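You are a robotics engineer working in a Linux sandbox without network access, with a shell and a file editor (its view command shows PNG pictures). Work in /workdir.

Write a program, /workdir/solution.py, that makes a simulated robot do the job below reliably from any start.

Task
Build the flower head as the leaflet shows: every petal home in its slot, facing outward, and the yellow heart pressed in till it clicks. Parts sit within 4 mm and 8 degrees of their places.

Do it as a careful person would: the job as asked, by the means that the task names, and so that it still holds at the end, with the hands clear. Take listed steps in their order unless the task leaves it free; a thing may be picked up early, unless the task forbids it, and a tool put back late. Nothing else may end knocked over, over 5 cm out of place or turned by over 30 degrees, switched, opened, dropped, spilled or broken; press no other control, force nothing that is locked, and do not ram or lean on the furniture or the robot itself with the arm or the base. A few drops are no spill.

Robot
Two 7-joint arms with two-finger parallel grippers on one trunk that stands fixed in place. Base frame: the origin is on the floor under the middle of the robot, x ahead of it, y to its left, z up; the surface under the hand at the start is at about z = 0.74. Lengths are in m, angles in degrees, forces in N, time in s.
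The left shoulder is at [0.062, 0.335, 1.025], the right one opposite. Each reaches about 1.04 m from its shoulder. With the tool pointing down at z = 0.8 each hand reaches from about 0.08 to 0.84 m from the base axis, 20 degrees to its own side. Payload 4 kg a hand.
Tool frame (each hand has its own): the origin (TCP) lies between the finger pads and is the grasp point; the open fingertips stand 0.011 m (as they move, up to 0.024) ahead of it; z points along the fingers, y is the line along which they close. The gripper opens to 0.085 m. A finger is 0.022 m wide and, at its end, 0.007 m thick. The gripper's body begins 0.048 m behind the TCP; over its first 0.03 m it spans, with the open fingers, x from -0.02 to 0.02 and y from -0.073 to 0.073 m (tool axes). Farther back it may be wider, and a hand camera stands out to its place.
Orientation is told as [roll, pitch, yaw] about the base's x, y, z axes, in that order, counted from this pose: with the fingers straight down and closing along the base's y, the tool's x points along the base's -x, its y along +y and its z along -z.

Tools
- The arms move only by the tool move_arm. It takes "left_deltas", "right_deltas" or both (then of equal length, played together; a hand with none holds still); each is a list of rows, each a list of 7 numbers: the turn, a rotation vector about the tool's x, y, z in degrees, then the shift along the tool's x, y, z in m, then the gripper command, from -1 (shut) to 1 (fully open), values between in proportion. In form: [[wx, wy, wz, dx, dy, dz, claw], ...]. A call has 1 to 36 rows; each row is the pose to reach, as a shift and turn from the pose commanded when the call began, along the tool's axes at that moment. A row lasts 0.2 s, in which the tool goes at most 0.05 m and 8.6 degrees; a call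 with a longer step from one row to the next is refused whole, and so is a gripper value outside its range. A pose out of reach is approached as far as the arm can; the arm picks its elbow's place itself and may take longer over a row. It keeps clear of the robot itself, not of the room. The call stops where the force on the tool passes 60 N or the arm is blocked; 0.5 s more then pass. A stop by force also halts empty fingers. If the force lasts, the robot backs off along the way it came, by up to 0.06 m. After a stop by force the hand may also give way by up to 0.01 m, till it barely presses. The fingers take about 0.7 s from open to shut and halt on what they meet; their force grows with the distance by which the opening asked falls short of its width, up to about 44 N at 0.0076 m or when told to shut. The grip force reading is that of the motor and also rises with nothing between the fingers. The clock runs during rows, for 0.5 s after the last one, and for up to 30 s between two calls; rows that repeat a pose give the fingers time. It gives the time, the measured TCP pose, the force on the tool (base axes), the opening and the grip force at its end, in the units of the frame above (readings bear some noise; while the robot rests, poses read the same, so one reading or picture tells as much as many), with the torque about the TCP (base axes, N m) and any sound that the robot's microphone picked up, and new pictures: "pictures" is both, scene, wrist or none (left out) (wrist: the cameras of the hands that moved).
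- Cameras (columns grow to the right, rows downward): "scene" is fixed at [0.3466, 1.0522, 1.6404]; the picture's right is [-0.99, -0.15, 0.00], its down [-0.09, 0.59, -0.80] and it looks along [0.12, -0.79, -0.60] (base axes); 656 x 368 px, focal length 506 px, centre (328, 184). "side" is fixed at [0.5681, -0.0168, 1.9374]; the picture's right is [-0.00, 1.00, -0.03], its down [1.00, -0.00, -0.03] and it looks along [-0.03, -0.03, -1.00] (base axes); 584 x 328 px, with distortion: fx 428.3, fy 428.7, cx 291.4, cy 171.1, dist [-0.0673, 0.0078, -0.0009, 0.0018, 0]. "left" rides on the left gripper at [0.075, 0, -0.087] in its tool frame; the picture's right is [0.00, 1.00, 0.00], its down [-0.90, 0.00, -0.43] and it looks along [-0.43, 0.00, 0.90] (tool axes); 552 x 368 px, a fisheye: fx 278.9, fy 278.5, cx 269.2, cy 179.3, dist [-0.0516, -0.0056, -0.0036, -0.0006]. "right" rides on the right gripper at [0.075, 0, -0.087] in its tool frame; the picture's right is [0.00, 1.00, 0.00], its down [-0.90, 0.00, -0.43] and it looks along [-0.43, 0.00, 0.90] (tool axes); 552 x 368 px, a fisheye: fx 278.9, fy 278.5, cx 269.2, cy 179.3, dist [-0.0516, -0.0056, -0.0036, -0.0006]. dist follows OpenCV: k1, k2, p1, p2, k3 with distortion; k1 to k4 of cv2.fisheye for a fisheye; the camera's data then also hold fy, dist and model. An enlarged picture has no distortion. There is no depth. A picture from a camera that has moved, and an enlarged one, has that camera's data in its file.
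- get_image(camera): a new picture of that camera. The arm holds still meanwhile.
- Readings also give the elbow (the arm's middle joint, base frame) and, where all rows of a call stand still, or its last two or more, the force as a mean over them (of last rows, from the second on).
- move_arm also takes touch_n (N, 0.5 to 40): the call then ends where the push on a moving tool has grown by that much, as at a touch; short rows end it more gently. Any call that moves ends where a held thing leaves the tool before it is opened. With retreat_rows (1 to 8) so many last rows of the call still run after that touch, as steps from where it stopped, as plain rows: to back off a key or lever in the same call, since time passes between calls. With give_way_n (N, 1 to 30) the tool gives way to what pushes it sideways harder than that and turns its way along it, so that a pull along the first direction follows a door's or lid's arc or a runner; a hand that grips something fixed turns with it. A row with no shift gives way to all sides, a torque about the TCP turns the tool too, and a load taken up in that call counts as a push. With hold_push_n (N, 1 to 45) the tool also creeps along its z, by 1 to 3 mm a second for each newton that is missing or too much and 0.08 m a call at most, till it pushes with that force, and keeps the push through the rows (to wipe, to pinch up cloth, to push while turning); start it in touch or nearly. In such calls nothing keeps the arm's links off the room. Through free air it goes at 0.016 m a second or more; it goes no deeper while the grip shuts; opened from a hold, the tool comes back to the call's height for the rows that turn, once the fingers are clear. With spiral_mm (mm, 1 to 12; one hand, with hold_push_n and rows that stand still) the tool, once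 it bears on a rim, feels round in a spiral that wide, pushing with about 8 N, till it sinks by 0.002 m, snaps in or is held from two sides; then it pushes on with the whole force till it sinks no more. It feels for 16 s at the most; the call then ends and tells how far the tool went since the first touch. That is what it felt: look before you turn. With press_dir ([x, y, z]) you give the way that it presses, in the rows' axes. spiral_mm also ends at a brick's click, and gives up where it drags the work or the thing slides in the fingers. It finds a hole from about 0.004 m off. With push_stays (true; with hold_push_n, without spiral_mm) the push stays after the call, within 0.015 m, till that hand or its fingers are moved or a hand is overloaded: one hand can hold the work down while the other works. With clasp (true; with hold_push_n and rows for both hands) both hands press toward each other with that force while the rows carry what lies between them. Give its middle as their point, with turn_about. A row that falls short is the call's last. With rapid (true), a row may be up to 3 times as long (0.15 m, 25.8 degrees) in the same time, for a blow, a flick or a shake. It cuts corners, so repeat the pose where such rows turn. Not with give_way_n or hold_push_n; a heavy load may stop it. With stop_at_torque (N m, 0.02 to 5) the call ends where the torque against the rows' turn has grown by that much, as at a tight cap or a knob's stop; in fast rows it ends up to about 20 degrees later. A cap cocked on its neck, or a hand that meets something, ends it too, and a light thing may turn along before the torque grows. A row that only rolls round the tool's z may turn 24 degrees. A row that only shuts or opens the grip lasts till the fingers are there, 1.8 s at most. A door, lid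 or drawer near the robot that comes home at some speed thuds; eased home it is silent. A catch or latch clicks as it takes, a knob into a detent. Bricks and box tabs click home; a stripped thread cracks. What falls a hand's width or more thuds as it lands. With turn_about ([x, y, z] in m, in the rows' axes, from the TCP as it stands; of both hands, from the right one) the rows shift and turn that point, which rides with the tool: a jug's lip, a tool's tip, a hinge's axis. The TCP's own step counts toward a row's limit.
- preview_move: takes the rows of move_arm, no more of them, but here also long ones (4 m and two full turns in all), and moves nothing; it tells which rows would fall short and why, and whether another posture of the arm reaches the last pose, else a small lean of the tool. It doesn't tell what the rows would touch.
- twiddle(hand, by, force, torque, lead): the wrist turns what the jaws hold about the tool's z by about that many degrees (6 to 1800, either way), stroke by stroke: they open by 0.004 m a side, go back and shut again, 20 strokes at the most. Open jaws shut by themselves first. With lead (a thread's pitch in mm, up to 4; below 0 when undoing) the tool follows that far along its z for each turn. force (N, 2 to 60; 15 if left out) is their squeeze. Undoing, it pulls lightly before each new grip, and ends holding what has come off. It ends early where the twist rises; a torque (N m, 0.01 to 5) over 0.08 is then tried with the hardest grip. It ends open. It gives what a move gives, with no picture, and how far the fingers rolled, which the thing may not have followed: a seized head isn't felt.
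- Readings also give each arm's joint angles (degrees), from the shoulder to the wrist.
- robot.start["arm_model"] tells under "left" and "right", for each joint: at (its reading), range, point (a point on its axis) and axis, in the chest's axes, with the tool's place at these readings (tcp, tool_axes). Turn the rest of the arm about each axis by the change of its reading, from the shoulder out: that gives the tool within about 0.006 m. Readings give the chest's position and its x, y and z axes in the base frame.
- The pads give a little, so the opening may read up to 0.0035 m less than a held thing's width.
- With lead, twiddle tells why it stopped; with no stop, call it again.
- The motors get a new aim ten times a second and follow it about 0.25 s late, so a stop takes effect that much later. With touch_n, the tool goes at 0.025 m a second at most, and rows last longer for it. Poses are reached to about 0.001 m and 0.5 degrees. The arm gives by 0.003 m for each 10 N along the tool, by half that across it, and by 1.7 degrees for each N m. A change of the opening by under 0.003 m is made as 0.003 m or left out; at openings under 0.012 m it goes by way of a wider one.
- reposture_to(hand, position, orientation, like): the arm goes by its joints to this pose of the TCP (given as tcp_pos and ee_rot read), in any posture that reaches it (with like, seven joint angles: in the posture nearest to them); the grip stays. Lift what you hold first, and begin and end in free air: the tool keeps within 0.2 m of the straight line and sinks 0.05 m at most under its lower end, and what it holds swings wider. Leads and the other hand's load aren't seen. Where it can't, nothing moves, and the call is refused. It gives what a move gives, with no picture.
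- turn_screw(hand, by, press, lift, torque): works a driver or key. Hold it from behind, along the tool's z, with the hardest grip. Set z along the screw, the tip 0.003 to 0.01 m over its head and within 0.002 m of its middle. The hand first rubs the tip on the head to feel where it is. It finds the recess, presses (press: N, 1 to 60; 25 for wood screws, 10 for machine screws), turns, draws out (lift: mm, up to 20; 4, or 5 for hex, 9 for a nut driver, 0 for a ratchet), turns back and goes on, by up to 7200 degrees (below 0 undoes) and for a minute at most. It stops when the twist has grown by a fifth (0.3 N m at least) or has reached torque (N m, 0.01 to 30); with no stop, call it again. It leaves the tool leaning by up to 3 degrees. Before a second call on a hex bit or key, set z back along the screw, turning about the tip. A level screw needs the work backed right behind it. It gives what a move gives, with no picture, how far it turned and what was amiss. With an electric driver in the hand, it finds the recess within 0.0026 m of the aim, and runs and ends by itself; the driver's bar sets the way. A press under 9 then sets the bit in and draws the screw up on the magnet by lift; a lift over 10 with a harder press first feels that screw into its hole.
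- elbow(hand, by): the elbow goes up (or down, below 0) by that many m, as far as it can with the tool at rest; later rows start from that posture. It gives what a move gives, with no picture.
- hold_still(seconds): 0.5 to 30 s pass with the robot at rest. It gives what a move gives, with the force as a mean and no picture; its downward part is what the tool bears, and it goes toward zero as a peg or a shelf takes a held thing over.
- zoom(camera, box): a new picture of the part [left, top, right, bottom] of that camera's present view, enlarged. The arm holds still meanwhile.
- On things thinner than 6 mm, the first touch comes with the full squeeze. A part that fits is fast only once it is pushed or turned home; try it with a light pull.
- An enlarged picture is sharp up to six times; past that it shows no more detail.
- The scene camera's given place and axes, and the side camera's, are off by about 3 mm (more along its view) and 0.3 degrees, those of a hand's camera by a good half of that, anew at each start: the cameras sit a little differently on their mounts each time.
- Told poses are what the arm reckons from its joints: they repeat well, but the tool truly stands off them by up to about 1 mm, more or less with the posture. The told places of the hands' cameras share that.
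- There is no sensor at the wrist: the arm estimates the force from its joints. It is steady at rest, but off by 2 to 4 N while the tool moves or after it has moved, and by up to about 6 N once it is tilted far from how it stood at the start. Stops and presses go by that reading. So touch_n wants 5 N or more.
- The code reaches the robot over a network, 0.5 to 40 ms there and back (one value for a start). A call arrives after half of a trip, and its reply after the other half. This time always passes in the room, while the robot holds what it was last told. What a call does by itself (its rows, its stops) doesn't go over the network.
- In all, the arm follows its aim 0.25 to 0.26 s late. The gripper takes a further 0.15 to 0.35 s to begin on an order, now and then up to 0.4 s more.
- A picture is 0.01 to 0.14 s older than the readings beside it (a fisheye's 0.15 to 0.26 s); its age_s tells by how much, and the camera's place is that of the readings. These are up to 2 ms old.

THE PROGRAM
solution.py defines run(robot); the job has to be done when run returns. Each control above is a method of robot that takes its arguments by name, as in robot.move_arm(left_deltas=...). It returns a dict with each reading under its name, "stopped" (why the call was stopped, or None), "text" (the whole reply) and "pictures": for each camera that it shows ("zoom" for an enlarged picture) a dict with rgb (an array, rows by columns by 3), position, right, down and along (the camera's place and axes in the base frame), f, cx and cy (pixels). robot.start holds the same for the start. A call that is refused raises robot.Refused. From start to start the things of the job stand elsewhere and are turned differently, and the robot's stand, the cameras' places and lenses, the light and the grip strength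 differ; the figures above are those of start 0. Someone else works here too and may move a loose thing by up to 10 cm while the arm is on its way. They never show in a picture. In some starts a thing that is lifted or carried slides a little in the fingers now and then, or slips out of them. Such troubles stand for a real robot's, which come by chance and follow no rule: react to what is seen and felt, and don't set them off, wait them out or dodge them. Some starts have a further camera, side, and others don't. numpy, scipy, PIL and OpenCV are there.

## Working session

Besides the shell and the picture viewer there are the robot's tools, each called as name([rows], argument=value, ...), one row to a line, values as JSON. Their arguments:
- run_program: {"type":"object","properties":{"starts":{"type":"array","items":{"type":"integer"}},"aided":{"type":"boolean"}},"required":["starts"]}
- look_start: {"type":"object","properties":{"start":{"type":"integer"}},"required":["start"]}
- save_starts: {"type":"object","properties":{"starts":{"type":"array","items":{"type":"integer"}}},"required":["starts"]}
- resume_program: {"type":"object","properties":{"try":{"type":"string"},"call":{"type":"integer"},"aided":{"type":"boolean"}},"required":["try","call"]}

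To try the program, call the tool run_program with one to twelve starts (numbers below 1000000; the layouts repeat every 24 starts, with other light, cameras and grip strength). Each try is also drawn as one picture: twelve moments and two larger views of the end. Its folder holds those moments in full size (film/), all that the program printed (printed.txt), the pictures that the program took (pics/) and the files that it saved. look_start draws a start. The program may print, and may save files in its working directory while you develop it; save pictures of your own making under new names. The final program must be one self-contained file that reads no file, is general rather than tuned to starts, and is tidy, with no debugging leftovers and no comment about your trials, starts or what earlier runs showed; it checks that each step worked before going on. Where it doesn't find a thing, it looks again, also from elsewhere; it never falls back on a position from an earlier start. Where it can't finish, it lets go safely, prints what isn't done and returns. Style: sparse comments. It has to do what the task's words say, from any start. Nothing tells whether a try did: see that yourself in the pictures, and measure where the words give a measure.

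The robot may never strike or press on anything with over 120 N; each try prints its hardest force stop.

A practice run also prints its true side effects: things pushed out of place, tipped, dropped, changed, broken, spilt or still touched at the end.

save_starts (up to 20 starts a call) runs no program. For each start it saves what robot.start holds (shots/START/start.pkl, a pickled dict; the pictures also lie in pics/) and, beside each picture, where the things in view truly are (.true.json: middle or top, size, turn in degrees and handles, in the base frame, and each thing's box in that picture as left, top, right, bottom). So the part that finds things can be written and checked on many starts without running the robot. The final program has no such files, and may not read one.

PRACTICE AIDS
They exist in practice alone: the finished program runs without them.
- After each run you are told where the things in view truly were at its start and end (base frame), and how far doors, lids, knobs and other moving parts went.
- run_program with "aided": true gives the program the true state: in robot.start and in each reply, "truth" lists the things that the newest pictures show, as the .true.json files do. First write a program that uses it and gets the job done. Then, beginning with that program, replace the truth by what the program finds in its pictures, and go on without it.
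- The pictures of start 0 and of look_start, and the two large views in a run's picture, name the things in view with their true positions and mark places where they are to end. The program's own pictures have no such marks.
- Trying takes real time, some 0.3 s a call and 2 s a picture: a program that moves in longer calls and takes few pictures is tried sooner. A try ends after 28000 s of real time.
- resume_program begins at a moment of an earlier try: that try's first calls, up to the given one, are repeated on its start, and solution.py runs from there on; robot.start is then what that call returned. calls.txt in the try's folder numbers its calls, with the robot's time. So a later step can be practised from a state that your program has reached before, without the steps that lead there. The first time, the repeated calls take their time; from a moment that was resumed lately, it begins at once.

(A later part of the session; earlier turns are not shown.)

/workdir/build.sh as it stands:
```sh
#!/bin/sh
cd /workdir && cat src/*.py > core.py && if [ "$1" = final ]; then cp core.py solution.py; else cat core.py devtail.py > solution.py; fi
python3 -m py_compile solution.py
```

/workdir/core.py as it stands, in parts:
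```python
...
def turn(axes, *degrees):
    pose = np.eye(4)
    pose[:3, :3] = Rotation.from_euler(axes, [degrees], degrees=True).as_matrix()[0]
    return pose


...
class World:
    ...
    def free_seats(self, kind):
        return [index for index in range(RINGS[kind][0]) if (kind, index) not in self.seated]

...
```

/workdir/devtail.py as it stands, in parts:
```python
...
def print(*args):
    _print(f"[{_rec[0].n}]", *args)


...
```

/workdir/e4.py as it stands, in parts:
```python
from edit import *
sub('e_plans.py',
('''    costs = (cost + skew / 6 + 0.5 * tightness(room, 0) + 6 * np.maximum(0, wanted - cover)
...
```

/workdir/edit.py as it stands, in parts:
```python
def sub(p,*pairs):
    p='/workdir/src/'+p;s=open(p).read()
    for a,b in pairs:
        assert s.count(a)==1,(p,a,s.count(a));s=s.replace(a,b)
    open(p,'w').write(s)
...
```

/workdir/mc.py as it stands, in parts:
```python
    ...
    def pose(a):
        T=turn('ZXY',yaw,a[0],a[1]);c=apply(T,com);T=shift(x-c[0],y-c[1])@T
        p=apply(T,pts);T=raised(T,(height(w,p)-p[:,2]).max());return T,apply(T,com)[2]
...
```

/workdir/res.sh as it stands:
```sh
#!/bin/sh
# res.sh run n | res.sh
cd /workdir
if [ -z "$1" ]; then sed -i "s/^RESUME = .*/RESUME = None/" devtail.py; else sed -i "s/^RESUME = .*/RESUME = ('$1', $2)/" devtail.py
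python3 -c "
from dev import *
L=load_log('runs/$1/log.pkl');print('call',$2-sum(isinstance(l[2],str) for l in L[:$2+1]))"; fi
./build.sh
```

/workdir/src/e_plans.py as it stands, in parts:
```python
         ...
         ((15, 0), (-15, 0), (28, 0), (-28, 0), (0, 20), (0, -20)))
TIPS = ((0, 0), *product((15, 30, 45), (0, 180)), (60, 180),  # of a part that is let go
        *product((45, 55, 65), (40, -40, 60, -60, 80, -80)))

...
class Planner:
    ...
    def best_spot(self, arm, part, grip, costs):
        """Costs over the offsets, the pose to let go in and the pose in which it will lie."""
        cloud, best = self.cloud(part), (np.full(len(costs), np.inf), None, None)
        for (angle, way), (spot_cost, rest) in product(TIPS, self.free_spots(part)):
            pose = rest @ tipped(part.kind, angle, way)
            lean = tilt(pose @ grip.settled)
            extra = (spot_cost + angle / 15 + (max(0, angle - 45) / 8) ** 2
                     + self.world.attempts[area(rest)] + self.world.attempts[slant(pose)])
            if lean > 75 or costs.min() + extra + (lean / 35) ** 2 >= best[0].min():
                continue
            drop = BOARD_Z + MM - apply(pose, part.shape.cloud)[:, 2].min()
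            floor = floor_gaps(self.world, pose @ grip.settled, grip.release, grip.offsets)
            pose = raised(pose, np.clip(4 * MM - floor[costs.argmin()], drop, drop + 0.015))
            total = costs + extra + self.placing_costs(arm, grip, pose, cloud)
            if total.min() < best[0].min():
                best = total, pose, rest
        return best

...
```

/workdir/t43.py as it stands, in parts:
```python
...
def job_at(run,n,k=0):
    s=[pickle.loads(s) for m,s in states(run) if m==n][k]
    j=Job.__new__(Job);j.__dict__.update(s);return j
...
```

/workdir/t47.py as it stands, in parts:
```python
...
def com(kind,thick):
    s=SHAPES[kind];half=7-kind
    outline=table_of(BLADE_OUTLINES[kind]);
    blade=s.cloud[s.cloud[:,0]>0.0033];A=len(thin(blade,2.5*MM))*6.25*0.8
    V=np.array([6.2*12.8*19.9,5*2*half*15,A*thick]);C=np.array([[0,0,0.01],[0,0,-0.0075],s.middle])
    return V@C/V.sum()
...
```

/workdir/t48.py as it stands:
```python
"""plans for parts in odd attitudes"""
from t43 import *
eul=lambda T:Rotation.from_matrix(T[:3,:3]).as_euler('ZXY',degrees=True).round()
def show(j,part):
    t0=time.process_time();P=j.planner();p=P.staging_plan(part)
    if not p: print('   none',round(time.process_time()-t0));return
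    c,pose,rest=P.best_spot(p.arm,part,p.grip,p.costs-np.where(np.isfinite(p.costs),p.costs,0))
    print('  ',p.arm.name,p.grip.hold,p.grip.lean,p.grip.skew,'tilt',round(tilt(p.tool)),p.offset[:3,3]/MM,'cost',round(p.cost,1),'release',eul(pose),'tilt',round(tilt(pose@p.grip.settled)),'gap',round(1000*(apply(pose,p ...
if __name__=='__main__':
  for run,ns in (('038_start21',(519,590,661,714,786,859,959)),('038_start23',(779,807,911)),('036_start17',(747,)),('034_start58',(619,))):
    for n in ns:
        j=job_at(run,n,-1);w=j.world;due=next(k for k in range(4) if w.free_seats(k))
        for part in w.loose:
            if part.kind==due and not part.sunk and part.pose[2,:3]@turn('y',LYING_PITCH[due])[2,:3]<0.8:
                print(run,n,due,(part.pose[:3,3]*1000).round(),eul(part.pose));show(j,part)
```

View /workdir/v/a.png

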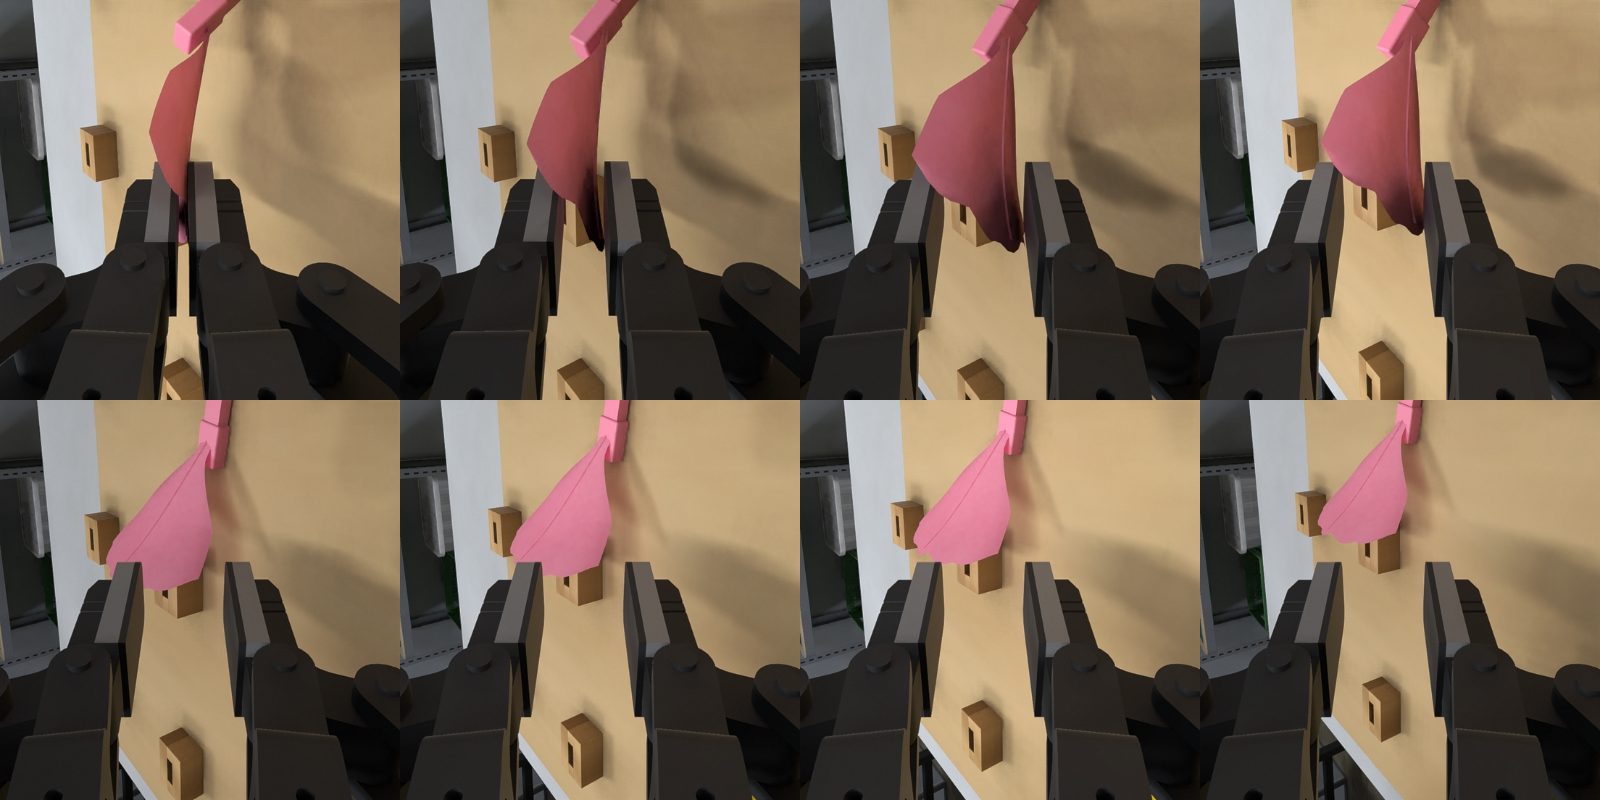

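```bash
cd /workdir && python3 - <<'E'
from edit import *
sub('e_plans.py',('''            extra = (spot_cost + angle / 15 + (max(0, angle - 45) / 8) ** 2
''','''            rolls = grip.hold == "blade" and way % 180 > 0  # over, while its tip lies on a finger
            extra = (spot_cost + angle / 15 + (max(0, angle - 45) / 8) ** 2 + 4 * rolls
'''))
E
awk 'length>100' src/*.py; python3 t48.py; python3 - <<'E'
from t48 import *
for run,n in (('042_start17',0),('042_start17',77),('042_start17',128),('039_start21',70)):
    j=job_at(run,n,-1);w=j.world;due=next(k for k in range(4) if w.free_seats(k))
    for part in w.loose:
        if part.kind==due and not part.sunk and part.pose[2,:3]@turn('y',LYING_PITCH[due])[2,:3]<0.8:
            print(run,n,due,(part.pose[:3,3]*1000).round(),eul(part.pose));show(j,part)
E
```

```text
038_start21 519 1 [616. 307. 756.] [-70. -44. -90.]
   left blade 30 0 tilt 23 [0. 0. 3.] cost 19.3 release [111. -27.  10.] tilt 66 gap 1.0 t 14
038_start21 590 1 [653. 458. 753.] [ 65.  -0. -91.]
   left blade 30 0 tilt 37 [0. 0. 3.] cost 20.1 release [111. -27.  10.] tilt 66 gap 1.0 t 11
038_start21 661 1 [640. 405. 762.] [  16.   -0. -120.]
   right blade 0 0 tilt 53 [-3.   0.   4.5] cost 31.9 release [-100.   36.  -12.] tilt 62 gap 1.0 t 11
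038_start21 714 1 [627. 409. 751.] [-73.  -0. -90.]
   left blade 30 0 tilt 37 [0. 0. 3.] cost 19.8 release [111. -27.  10.] tilt 66 gap 1.0 t 11
038_start21 786 1 [654. 454. 752.] [ 86.  -0. -90.]
   left blade -45 0 tilt 50 [0.  0.  4.5] cost 20.5 release [-111.   27.   10.] tilt 62 gap 1.0 t 10
038_start21 859 1 [639. 487. 752.] [-26.   0. -90.]
   left blade -30 0 tilt 37 [0. 0. 3.] cost 20.1 release [-106.   32.   -1.] tilt 56 gap 1.0 t 10
038_start21 959 1 [649. 485. 760.] [-80.  65. -16.]
   left block -15 28 tilt 37 [ 9.   0.  -1.5] cost 17.1 release [-120.    0.   17.] tilt 32 gap 1.0 t 12
038_start23 779 3 [518. 338. 799.] [-70.   0. 180.]
   left head 120 0 tilt 60 [0.  0.  4.5] cost 5.6 release [-90.   0.  81.] tilt 39 gap 1.0 t 11
038_start23 807 3 [480. 439. 800.] [-140.    0.  180.]
   left head 120 0 tilt 60 [0.  0.  4.5] cost 5.6 release [120.   0.  81.] tilt 39 gap 1.0 t 11
038_start23 911 3 [ 437. -390.  795.] [ 91.   0. 163.]
   right head 105 0 tilt 58 [0.  0.  4.5] cost 3.9 release [-90.   0.  81.] tilt 24 gap 1.0 t 10
036_start17 747 2 [364. -71. 745.] [ 65.  -0. -91.]
   right blade 30 0 tilt 55 [0. 0. 3.] cost 16.8 release [-150.    0.   19.] tilt 65 gap 1.0 t 9
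034_start58 619 2 [ 416. -210.  744.] [ 77.  -1. -91.]
   right blade 0 0 tilt 49 [0. 0. 3.] cost 14.9 release [-90.   0.  19.] tilt 61 gap 1.0 t 6
042_start17 0 2 [364. -71. 745.] [ 65.  -0. -91.]
   right blade 30 0 tilt 55 [0. 0. 3.] cost 16.8 release [-150.    0.   19.] tilt 65 gap 1.0 t 9
042_start17 77 2 [661. 158. 753.] [ 35.  -1. -90.]
   none 1
042_start17 128 2 [649. 169. 753.] [-28.  -1. -90.]
   left blade -15 0 tilt 50 [0. 0. 3.] cost 15.9 release [180.   0.  19.] tilt 62 gap 1.0 t 7
039_start21 70 1 [581. 289. 753.] [ -2.  -1. -90.]
   left blade -45 0 tilt 50 [0.  0.  4.5] cost 18.9 release [-111.   27.   10.] tilt 62 gap 1.0 t 13
```

```bash
cd /workdir && python3 - <<'E'
from t47 import *
for kind in range(3):
    for thick in (0.2,0.45):
        c=com(kind,thick);print(kind,thick,(c*1000).round(1),'balance pitch',-np.degrees(np.arctan2(c[0]-0.0013,c[2]+0.016)).round(1))
E
python3 - <<'E'
from edit import *
sub('e_plans.py',('''TIPS = ((0, 0), *product((15, 30, 45), (0, 180)), (60, 180),  # of a part that is let go
''','''TIPS = ((0, 0), *product((15, 30, 45, 52), (0, 180)), (60, 180),  # of a part that is let go
'''))
E
python3 t48.py
```

```text
0 0.2 [11.1  0.1  9.1] balance pitch -21.4
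0 0.45 [19.1  0.1 13.5] balance pitch -31.1
1 0.2 [ 8.2 -0.1 12.5] balance pitch -13.6
1 0.45 [14.2 -0.1 19. ] balance pitch -20.3
2 0.2 [ 4.5 -0.1 12.2] balance pitch -6.4
2 0.45 [ 8.1 -0.1 18.6] balance pitch -11.1
038_start21 519 1 [616. 307. 756.] [-70. -44. -90.]
   left blade 30 0 tilt 23 [0. 0. 3.] cost 16.7 release [120.   0.  -5.] tilt 66 gap 1.0 t 15
038_start21 590 1 [653. 458. 753.] [ 65.  -0. -91.]
   left blade 0 0 tilt 24 [0. 0. 3.] cost 15.6 release [-120.    0.   -5.] tilt 62 gap 1.0 t 11
038_start21 661 1 [640. 405. 762.] [  16.   -0. -120.]
   right blade 0 0 tilt 53 [-3.   0.   4.5] cost 21.1 release [-120.    0.   -5.] tilt 62 gap 1.0 t 10
038_start21 714 1 [627. 409. 751.] [-73.  -0. -90.]
   left blade 0 0 tilt 23 [0. 0. 3.] cost 15.6 release [-120.    0.   -5.] tilt 62 gap 1.0 t 11
038_start21 786 1 [654. 454. 752.] [ 86.  -0. -90.]
   left blade 0 0 tilt 24 [0. 0. 3.] cost 15.6 release [-120.    0.   -5.] tilt 62 gap 1.0 t 10
038_start21 859 1 [639. 487. 752.] [-26.   0. -90.]
   left blade -15 0 tilt 27 [0. 0. 3.] cost 15.6 release [-120.    0.   -5.] tilt 63 gap 1.0 t 10
038_start21 959 1 [649. 485. 760.] [-80.  65. -16.]
   left blade -30 0 tilt 47 [0. 0. 3.] cost 16.4 release [-120.    0.   -5.] tilt 66 gap 1.0 t 12
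038_start23 779 3 [518. 338. 799.] [-70.   0. 180.]
   left head 120 0 tilt 60 [0.  0.  4.5] cost 5.6 release [-90.   0.  81.] tilt 39 gap 1.0 t 12
038_start23 807 3 [480. 439. 800.] [-140.    0.  180.]
   left head 120 0 tilt 60 [0.  0.  4.5] cost 5.6 release [120.   0.  81.] tilt 39 gap 1.0 t 12
038_start23 911 3 [ 437. -390.  795.] [ 91.   0. 163.]
   right head 105 0 tilt 58 [0.  0.  4.5] cost 3.9 release [-90.   0.  81.] tilt 24 gap 1.0 t 10
036_start17 747 2 [364. -71. 745.] [ 65.  -0. -91.]
   right blade 30 0 tilt 55 [0. 0. 3.] cost 16.8 release [-150.    0.   19.] tilt 65 gap 1.0 t 9
034_start58 619 2 [ 416. -210.  744.] [ 77.  -1. -91.]
   right blade 0 0 tilt 49 [0. 0. 3.] cost 14.9 release [-90.   0.  19.] tilt 61 gap 1.0 t 6
```

```bash
cd /workdir && ./res.sh 038_start21 661
```

```text
call 661
```

resume_program(try="038_start21", call=661)

```text
start 21: the program ran to its end; ended at 2008 s after 269 calls; force stops 0; side effects: none; picture: runs/045_start21/film.png
truly, at the start (base frame, m): flower hub middle [0.474, 0.142, 0.792], turned 148.0 degrees; large flower petal middle [0.415, 0.498, 0.75], turned -90.0 degrees; large flower petal middle [0.554, 0.459, 0.774], turned -90.0 degrees; large flower petal middle [0.667, 0.459, 0.774], turned -90.0 degrees; large flower petal middle [0.441, 0.366, 0.774], turned -90.0 degrees; large flower petal middle [0.554, 0.365, 0.774], turned -90.0 degrees; large flower petal middle [0.667, 0.365, 0.774], turned -90.0 degrees; large flower petal middle [0.666, 0.271, 0.774], turned -90.0 degrees; medium flower petal middle [0.577, -0.132, 0.783], turned -90.0 degrees; medium flower petal middle [0.576, -0.221, 0.783], turned -90.0 degrees; medium flower petal middle [0.576, -0.31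, 0.783], turned -90.0 degrees; medium flower petal middle [0.831, -0.208, 0.742], turned -22.0 degrees; medium flower petal middle [0.676, -0.222, 0.783], turned -90.0 degrees; medium flower petal middle [0.676, -0.311, 0.783], turned -90.0 degrees; small flower petal middle [0.456, -0.194, 0.759], turned -2.0 degrees; small flower petal middle [0.573, -0.04, 0.751], turned 2.0 degrees
truly, at the end (base frame, m): flower hub middle [0.473, 0.141, 0.792], turned 148.0 degrees; large flower petal middle [0.391, 0.088, 0.833], turned -147.0 degrees; large flower petal middle [0.439, 0.232, 0.833], turned 110.0 degrees; large flower petal middle [0.542, 0.073, 0.833], turned -44.0 degrees; large flower petal middle [0.523, 0.223, 0.833], turned 58.0 degrees; large flower petal middle [0.569, 0.152, 0.833], turned 7.0 degrees; large flower petal middle [0.463, 0.044, 0.833], turned -96.0 degrees; large flower petal middle [0.381, 0.172, 0.833], turned 161.0 degrees; medium flower petal middle [0.47, 0.067, 0.849], turned -92.0 degrees; medium flower petal middle [0.535, 0.102, 0.849], turned -32.0 degrees; medium flower petal middle [0.408, 0.106, 0.849], turned -152.0 degrees; medium flower petal middle [0.537, 0.176, 0.849], turned 28.0 degrees; medium flower petal middle [0.41, 0.179, 0.849], turned 148.0 degrees; medium flower petal middle [0.474, 0.214, 0.849], turned 88.0 degrees; small flower petal middle [0.476, 0.094, 0.861], turned -86.0 degrees; small flower petal middle [0.43, 0.123, 0.861], turned -158.0 degrees
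[0] PICK right medium petal False blade 0 0 53 [-3.   0.   4.5] 21.1 False
[34] laid
[34] PICK left medium petal False block 0 0 47 [7.5 0.  0. ] 3.3 True
[51] hover True 0.94 110.0 [-0.2 -0.   0.   0.2  0.   0.3]
[56] in [ 0.4 -0.1 -0.8]
[70] PICK right small petal False block 10 0 42 [6.  0.  1.5] 2.9 True
[89] hover True 0.94 49.0 [ 3.1 -0.  -1.5  0.   1.4 -0. ]
[94] in [ 0.5 -0.1 -0.6]
[98] PICK right small petal False block 0 0 62 [7.5 0.  3. ] 2.2 True
[115] hover True 0.96 97.0 [ 1.3 -0.  -4.4  0.3  3.2  0.6]
[120] in [ 0.3  0.1 -0.7]
[124] PICK right small petal False block 0 0 62 [7.5 0.  3. ] 2.6 True
[143] hover True 0.92 88.0 [ 0.5 -0.1  1.3  0.6 -0.5  0.7]
[148] in [-0.4  0.  -0.7]
[152] PICK left small petal False block 20 0 42 [6. 0. 0.] 4.8 True
[173] hover True 0.92 102.0 [ 1.4  0.2 -5.1  0.2  1.5  0.3]
[178] in [0.8 0.2 0.1]
[182]    home? True (2, 1) 1 0.96 [-1.6  0.   1.6  0.   0.7  0.3]
[182] PICK right small petal False block 10 8 60 [7.5 0.  0. ] 7.4 True
[205] hover True 0.91 106.0 [ 1.5  0.3  0.2 -0.9  0.7  1.1]
[210] in [ 0.  -0.4 -0.1]
[225] PICK left heart False head 20 0 60 [ 0.   0.  -1.5] 1.7 True
[247] hover True 0.97 158.0 [ 1.5 -0.  -0.9 -0.3 -0.2  2.8]
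[252] press 17 True
[252] in [ 0.6 -0.1 -0. ]
[265] The flower head is built.
cpu 56 calls 269 refused 1
```

```bash
cd /workdir && ./res.sh; grep -n "^RESUME" solution.py; cp -r src v/src_046; sed -n 200,290p src/a_shapes.py; cat brief.sh
```

```text
2272:RESUME = None
    return shape


def heart_shape():
    """The origin is the shoulder between pin and neck; z runs toward the head."""
    shape = Shape(HEART)
    shape.add_solid([circle(4.2, -13.8), circle(4.9, -11.8), circle(4.9, 0)], "green")
    shape.add_solid([circle(7.9, 0), circle(7.9, 22)], "green")
    stem = thin(shape.cloud, 6 * MM)
    shape.add_solid([circle(18, 22), circle(19.3, 34)], "yellow")
    shape.add_solid([circle(19.3, 33), circle(20.5, 42), circle(21, 51)], "yellow", sharp=False)
    shape.middle = np.array([0, 0, 35 * MM])
    head = np.concatenate([circle(12, z, 8) for z in (25, 35, 45)]) * MM
    shape.probes = [("yellow", head, 0.6), ("green", stem * [0.5, 0.5, 1], 0.4)]
    return shape


def hub_shape():
    shape = Shape(HUB, 4 * MM)
    for radius, low, high in ((67, 0, 75.5), (49, 75.5, 81.5), (32, 81.5, 87.5)):
        shape.add_solid([circle(radius, low), circle(radius, high)], "green", sharp=False)
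    for kind in (LARGE, MEDIUM, SMALL):
        for index in range(RINGS[kind][0]):
            shape.add_opening(seat(kind, index), rectangle(3.8, 8.3 - kind, 0))
    shape.add_opening(seat(HEART, 0), circle(6.15, 0, 12))
    shape.middle = np.array([0, 0, RINGS[MEDIUM][2]])
    return shape


SHAPES = [petal_shape(LARGE), petal_shape(MEDIUM), petal_shape(SMALL), heart_shape(), hub_shape()]


@dataclass(eq=False)
class Thing:
    kind: int
    pose: np.ndarray
    sunk: bool = False  # its tang or pin is hidden in a slot
    held: bool = False
    cleared: bool = False  # it lies where the flower won't shut it in

    @property
    def shape(self):
        return SHAPES[self.kind]

    @property
    def middle(self):
        return apply(self.pose, self.shape.middle)

    @property
    def cloud(self):
        return apply(self.pose, self.shape.cloud)


@cache
def gripper_boxes(opening):
    """Centres, half sizes and axes of boxes round the gripper, in the tool frame."""
    pad = opening / MM / 2
    lean = np.arcsin((pad - 5.7) / 57.5)
    joint = np.array([pad + 7.5, 57.5 * np.cos(lean) - 77.5])
    tip, crank = joint[1] + 44.5, np.radians(40.1) - lean
    knuckle = np.array([30.6 + 31.5 * np.cos(crank) + 3.7 * np.sin(crank),
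                        -83.5 + 31.5 * np.sin(crank) - 3.7 * np.cos(crank)])
    bars = [((pad + 3.75, tip), (pad + 3.75, tip - 38), 3.75, 11),
            ((pad + 7, tip - 19), (pad + 7, joint[1] - 6), 6.5, 8),
            (joint + [0, 5], (13.2, -77.5), 6, 19.5), (joint + [0, -1], joint + [23, -7], 7, 13.5),
            (joint + [18, -2], knuckle, 6, 13.5), (knuckle + [5, 0], (30.6, -83.5), 7, 13)]
    boxes = []
    for (a, b, thick, wide), side in product(bars, (1, -1)):
        a, b = np.multiply(a, [side, 1]), np.multiply(b, [side, 1])
        y, z = unit(b - a)
        boxes.append((np.r_[0, (a + b) / 2], (wide, thick, norm(b - a) / 2),
                      [[1, 0, 0], [0, z, y], [0, -y, z]]))
    level = np.eye(3)
    boxes += [((0, 0, -80), (30, 42, 15), level), ((0, 0, -120), (38, 38, 25), level),
              ((81.4, 0, -100.5), (16, 16, 15), turn("y", -25.4)[:3, :3]),
              ((55, 0, -112), (20, 8, 5), level), ((-45, 0, -102), (12, 16, 14), level),
              ((12, 0, -160), (58, 46, 15), level), ((0, 0, -250), (46, 46, 105), level)]
    centres, halves, axes = (np.array(column, float) for column in zip(*boxes))
    return centres * MM, halves * MM, axes


@cache
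def box_points(opening, steps):
    centres, halves, axes = gripper_boxes(opening)
    lattice = grid(*[np.linspace(-1, 1, steps)] * 3).reshape(-1, 3)
    return centres[:, None] + (lattice * halves[:, None]) @ axes.transpose(0, 2, 1)


#!/bin/sh
for r in "$@"; do echo "== $r"; grep -v -E "hover True (0.9|1.0|0.8|0.7)|True block (-10|0) 0|\] in \[[ -]*[01]\.[0-9 ]* [ -]*[01]\.[0-9 ]* [ -]*0\.[0-9 ]*\]|False (block|head) (-10|0|10|20|30|40) [04] .* True|laid|press 17|press 25 True|False (block|head) [0-9]* [048] .* [0-9]\.[0-9] False" runs/$r/printed.txt | cut -c1-${W:-190}; done
```

run_program(starts=[36,37,39,40,41,42,43,44])

```text
start 36: the program ran to its end; ended at 1731 s after 823 calls; force stops 0; side effects: none; picture: runs/046_start36/film.png
truly, at the start (base frame, m): flower hub middle [0.477, 0.045, 0.792], turned -90.0 degrees; large flower petal middle [0.345, 0.427, 0.774], turned -90.0 degrees; large flower petal middle [0.458, 0.426, 0.774], turned -90.0 degrees; large flower petal middle [0.571, 0.426, 0.774], turned -90.0 degrees; large flower petal middle [0.345, 0.333, 0.774], turned -90.0 degrees; large flower petal middle [0.458, 0.332, 0.774], turned -90.0 degrees; large flower petal middle [0.571, 0.332, 0.774], turned -90.0 degrees; large flower petal middle [0.57, 0.238, 0.774], turned -90.0 degrees; medium flower petal middle [0.481, -0.166, 0.783], turned -90.0 degrees; medium flower petal middle [0.48, -0.255, 0.783], turned -90.0 degrees; medium flower petal middle [0.48, -0.344, 0.783], turned -90.0 degrees; medium flower petal middle [0.818, -0.207, 0.742], turned -2.0 degrees; medium flower petal middle [0.58, -0.255, 0.783], turned -90.0 degrees; medium flower petal middle [0.58, -0.344, 0.783], turned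 -90.0 degrees; small flower petal middle [0.312, -0.227, 0.758], turned -55.0 degrees; small flower petal middle [0.288, -0.388, 0.747], turned -118.0 degrees
truly, at the end (base frame, m): flower hub middle [0.478, 0.047, 0.792], turned -89.0 degrees; large flower petal middle [0.499, 0.142, 0.833], turned 78.0 degrees; large flower petal middle [0.501, -0.047, 0.833], turned -76.0 degrees; large flower petal middle [0.419, -0.029, 0.833], turned -128.0 degrees; large flower petal middle [0.565, 0.09, 0.833], turned 26.0 degrees; large flower petal middle [0.417, 0.122, 0.833], turned 129.0 degrees; large flower petal middle [0.381, 0.046, 0.833], turned -179.0 degrees; large flower petal middle [0.566, 0.006, 0.833], turned -25.0 degrees; medium flower petal middle [0.542, 0.011, 0.849], turned -29.0 degrees; medium flower petal middle [0.479, -0.026, 0.849], turned -89.0 degrees; medium flower petal middle [0.415, 0.01, 0.849], turned -149.0 degrees; medium flower petal middle [0.542, 0.085, 0.849], turned 31.0 degrees; medium flower petal middle [0.477, 0.121, 0.849], turned 91.0 degrees; medium flower petal middle [0.414, 0.083, 0.849], turned 151.0 degrees; small flower petal middle [0.432, 0.047, 0.861], turned -179.0 degrees; small flower petal middle [0.463, 0.091, 0.861], turned 109.0 degrees
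True
[382] hover True 1.0 54.0 [-0.7  0.1  0.3 -0.8  1.3  0.3]
[387] in [-0.1  0.6 -0.3]
[391] PICK right medium petal True block -10 0 12 [7.5 0.  1.5] 2.1 True
[408] hover True 0.86 99.0 [-1.2  0.1 -0.8  0.3  3.4  0.1]
[413] in [0.5 0.3 0.6]
[417] PICK right medium petal True block -10 0 12 [7.5 0.  1.5] 2.1 True
[429] Setback: a part slipped out of the fingers.
[473] unexplained [array([ 675., -455.,  757.])] missing []
[473] found {1: 3, 3: 1, 2: 5} [(3, [307.0, 172.0, 763.0], [29.0, 0.0, 79.0]), (1, [782.0, -206.0, 754.0], [-2.0, 0.0, 47.0]), (1, [579.0, -201.0, 762.0], [-98.0, -3.0, 47.0]), (2, [292.0, -202.0, 761.0], [-50.0, -3.0, 53.0]), (2, [380.0, -189.0, 761.0], [-47.0, 1.0, 53.0]), (2, [305.0, -360.0, 757.0], [-118.0, 0.0, 67.0]), (2, [410.0, 212.0, 758.0], [90.0, 0.0, 62.0]), (2, [338.0, -308.0, 759.0], [-60.0, 1.0, 62.0])]
[473] PICK right medium petal True block -10 0 12 [7.5 0.  1.5] 2.1 True
[490] hover True 0.91 128.0 [-0.6  0.   1.3 -1.2  1.1  0. ]
[495] in [0.1 0.4 0.3]
[499] PICK right medium petal False block 60 0 13 [-7.5  0.   7.5] 5.1 False
[531] laid
[531] PICK left medium petal False block 0 0 47 [7.5 0.  0. ] 3.2 True
[551] hover True 0.96 98.0 [-0.8 -0.   1.2 -0.1  0.   0.4]
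[556] in [ 0.1 -0.  -0.4]
[560] PICK right medium petal False block 45 0 4 [-1.5  0.  -1.5] 8.3 False
[590] laid
[590] PICK left medium petal False block 0 0 47 [7.5 0.  0. ] 3.7 True
[610] hover True 1.0 61.0 [ 0.6 -0.2 -0.2 -0.1  1.5  0.1]
[615] in [ 0.3 -1.2 -0.2]
[628] PICK right small petal False block 0 0 53 [9.  0.  4.5] 1.8 True
[647] hover True 0.94 53.0 [ 1.5 -0.1 -0.6 -0.2  0.1 -0.2]
[652] in [ 0.4 -0.2 -0.7]
[656] PICK right small petal False block 10 0 57 [6.  0.  1.5] 3.6 True
[674] hover True 0.82 114.0 [1.4 0.  0.4 0.2 0.6 1. ]
[679] in [ 0.5  0.  -0.3]
[683] PICK left small petal False block 0 0 62 [7.5 0.  3. ] 3.0 True
[704] hover True 0.94 50.0 [-0.5  0.1  0.7  0.6 -0.2  0.3]
[709] in [ 0.2 -0.3 -0.5]
[716] PICK right small petal False block 0 0 62 [7.5 0.  3. ] 2.9 True
[736] hover True 0.93 29.0 [-0.5 -0.   0.7  0.   0.9  0. ]
[741] in [-0.5  1.1  0.4]
[745] PICK right small petal False block 0 0 53 [7.5 0.  0. ] 5.2 True
[761] hover True 0.95 128.0 [ 0.9  0.  -0.7 -0.6  0.2  1.3]
[766] in [ 0.6  0.5 -0. ]
[781] PICK left heart False head 20 0 59 [ 0.   0.  -1.5] 1.6 True
[801] hover True 0.98 179.0 [ 0.6 -0.8 -0.6  0.2 -0.2  0.6]
[806] press 17 True
[806] in [-0.5 -0.3 -0.6]
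[819] The flower head is built.
cpu 156 calls 823 refused 0

start 37: the program ran to its end; ended at 1537 s after 717 calls; force stops 0; side effects: none; picture: runs/046_start37/film.png
truly, at the start (base frame, m): flower hub middle [0.573, -0.075, 0.792], turned -91.0 degrees; large flower petal middle [0.443, 0.308, 0.774], turned -91.0 degrees; large flower petal middle [0.556, 0.307, 0.774], turned -91.0 degrees; large flower petal middle [0.669, 0.305, 0.774], turned -91.0 degrees; large flower petal middle [0.442, 0.214, 0.774], turned -91.0 degrees; large flower petal middle [0.555, 0.213, 0.774], turned -91.0 degrees; large flower petal middle [0.846, 0.262, 0.744], turned 10.0 degrees; large flower petal middle [0.667, 0.117, 0.774], turned -91.0 degrees; medium flower petal middle [0.576, -0.285, 0.783], turned -91.0 degrees; medium flower petal middle [0.575, -0.374, 0.783], turned -91.0 degrees; medium flower petal middle [0.574, -0.463, 0.783], turned -91.0 degrees; medium flower petal middle [0.676, -0.286, 0.783], turned -91.0 degrees; medium flower petal middle [0.675, -0.375, 0.783], turned -91.0 degrees; medium flower petal middle [0.674, -0.464, 0.783], turned -91.0 degrees; small flower petal middle [0.621, -0.179, 0.751], turned 31.0 degrees; small flower petal middle [0.488, -0.366, 0.79], turned -91.0 degrees
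truly, at the end (base frame, m): flower hub middle [0.568, -0.075, 0.792], turned -89.0 degrees; large flower petal middle [0.506, -0.001, 0.833], turned 130.0 degrees; large flower petal middle [0.655, -0.031, 0.833], turned 27.0 degrees; large flower petal middle [0.592, -0.17, 0.833], turned -76.0 degrees; large flower petal middle [0.588, 0.02, 0.833], turned 78.0 degrees; large flower petal middle [0.471, -0.077, 0.833], turned -179.0 degrees; large flower petal middle [0.51, -0.153, 0.833], turned -127.0 degrees; large flower petal middle [0.657, -0.116, 0.833], turned -25.0 degrees; medium flower petal middle [0.633, -0.111, 0.849], turned -29.0 degrees; medium flower petal middle [0.506, -0.114, 0.849], turned -149.0 degrees; medium flower petal middle [0.57, -0.149, 0.849], turned -89.0 degrees; medium flower petal middle [0.504, -0.04, 0.849], turned 151.0 degrees; medium flower petal middle [0.631, -0.038, 0.849], turned 31.0 degrees; medium flower petal middle [0.567, -0.002, 0.849], turned 91.0 degrees; small flower petal middle [0.553, -0.032, 0.861], turned 109.0 degrees; small flower petal middle [0.607, -0.102, 0.861], turned -35.0 degrees
rue
[243] hover True 0.95 110.0 [-0.3  0.   1.5 -0.3  0.9 -0.2]
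[248] in [ 0.5 -0.5  0.5]
[252] PICK left large petal True block 20 0 18 [-3.   0.  -1.5] 2.9 True
[269] hover True 0.4 143.0 [ 1.1  0.1 -5.   0.   4.5  0.2]
[274] in [ 1.  -0.5  0. ]
[278]    home? True (0, 3) 1 0.87 [ 1.5  0.3 -1.4  0.3 -0.4  0.1]
[289]    home? True (0, 3) 3 0.87 [ 1.6 -0.  -1.4  0.3  0.2  0.2]
[289] PICK right medium petal True block -10 0 12 [7.5 0.  1.5] 2.1 True
[308] hover True 0.79 70.0 [ 0.7 -0.   1.7  0.9  0.3 -0.3]
[313] in [0.6 0.2 2.9]
[317] PICK right medium petal True block -10 0 12 [7.5 0.  1.5] 2.1 True
[332] hover True 0.84 95.0 [-0.3 -0.   1.2  0.1  1.3  0.1]
[337] in [ 0.3  0.8 -0.1]
[341] PICK right medium petal True block -10 0 12 [7.5 0.  1.5] 2.1 True
[358] hover True 0.96 69.0 [ 1.1  0.1  0.5 -0.6  0.6  0.3]
[363] in [ 0.4 -0.1  0. ]
[367] PICK right medium petal True block 0 0 2 [7.5 0.  0. ] 2.4 True
[384] hover True 0.94 129.0 [-0.2  0.2  0.2 -1.   0.4  0.1]
[389] in [ 0.1  0.6 -0.1]
[393] PICK right medium petal True block -10 8 15 [9. 0. 0.] 3.9 True
[412] hover True 0.87 128.0 [-0.6  0.  -0.3 -1.4  0.8  0.5]
[417] in [ 0.7 -0.2 -0.2]
[421] PICK right medium petal True block 30 0 28 [6. 0. 0.] 9.3 False
[455] laid
[455] PICK left medium petal False block 0 0 47 [7.5 0.  0. ] 3.6 True
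[475] hover True 0.96 92.0 [ 2.2  0.2 -5.7  0.3  3.2  0. ]
[480] in [ 0.5 -0.1 -0.2]
[495] PICK left small petal False block 10 0 52 [6.  0.  1.5] 3.5 True
[514] hover True 0.95 121.0 [0.6 0.1 0.9 0.6 0.3 1.1]
[519] in [-0.1 -0.4  0.1]
[523] PICK right small petal False block 10 0 52 [6.  0.  1.5] 2.2 True
[543] hover True 0.94 125.0 [ 0.7  0.1  0.4 -0.1 -0.8  0.3]
[548] in [ 0.6 -0.4 -0.5]
[552] PICK right small petal True block 0 0 3 [7.5 0.  3. ] 1.5 True
[569] hover True 0.87 45.0 [-0.5 -0.1 -5.8 -0.1  1.6 -0. ]
[574] in [0.3 0.4 0.2]
[578] PICK right small petal False block 0 0 51 [7.5 0.  3. ] 2.4 True
[594] hover True 0.95 113.0 [1.3 0.  1.7 0.2 0.8 1.2]
[599] in [0.1 0.5 0.1]
[603] PICK right small petal False block 75 0 7 [0.  0.  1.5] 4.5 False
[633] laid
[633] PICK left small petal False block 10 0 52 [7.5 0.  3. ] 3.0 True
[653] hover True 1.0 46.0 [ 0.8 -0.  -0.4 -0.   0.3 -0.1]
[658] in [ 0.2  0.1 -0.2]
[675] PICK left heart False head 20 0 58 [ 0.   0.  -1.5] 1.9 True
[694] hover True 0.97 169.0 [ 0.1  0.8 -1.4  0.7 -0.8 -6.7]
[699] press 17 False
[700] press 25 True
[700] in [ 0.1 -0.2  0.1]
[715] The flower head is built.
cpu 100 calls 717 refused 5

start 39: the program ran to its end; ended at 1975 s after 945 calls; force stops 0; side effects: none; picture: runs/046_start39/film.png
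truly, at the start (base frame, m): flower hub middle [0.456, 0.128, 0.792], turned -43.0 degrees; large flower petal middle [0.311, 0.538, 0.75], turned -14.0 degrees; large flower petal middle [0.45, 0.474, 0.774], turned -91.0 degrees; large flower petal middle [0.563, 0.473, 0.774], turned -91.0 degrees; large flower petal middle [0.336, 0.382, 0.774], turned -91.0 degrees; large flower petal middle [0.449, 0.38, 0.774], turned -91.0 degrees; large flower petal middle [0.749, 0.417, 0.744], turned 12.0 degrees; large flower petal middle [0.561, 0.285, 0.774], turned -91.0 degrees; medium flower petal middle [0.469, -0.117, 0.783], turned -91.0 degrees; medium flower petal middle [0.468, -0.206, 0.783], turned -91.0 degrees; medium flower petal middle [0.467, -0.295, 0.783], turned -91.0 degrees; medium flower petal middle [0.569, -0.118, 0.783], turned -91.0 degrees; medium flower petal middle [0.568, -0.207, 0.783], turned -91.0 degrees; medium flower petal middle [0.567, -0.296, 0.783], turned -91.0 degrees; small flower petal middle [0.269, 0.0, 0.744], turned -160.0 degrees; small flower petal middle [0.409, -0.049, 0.751], turned -30.0 degrees
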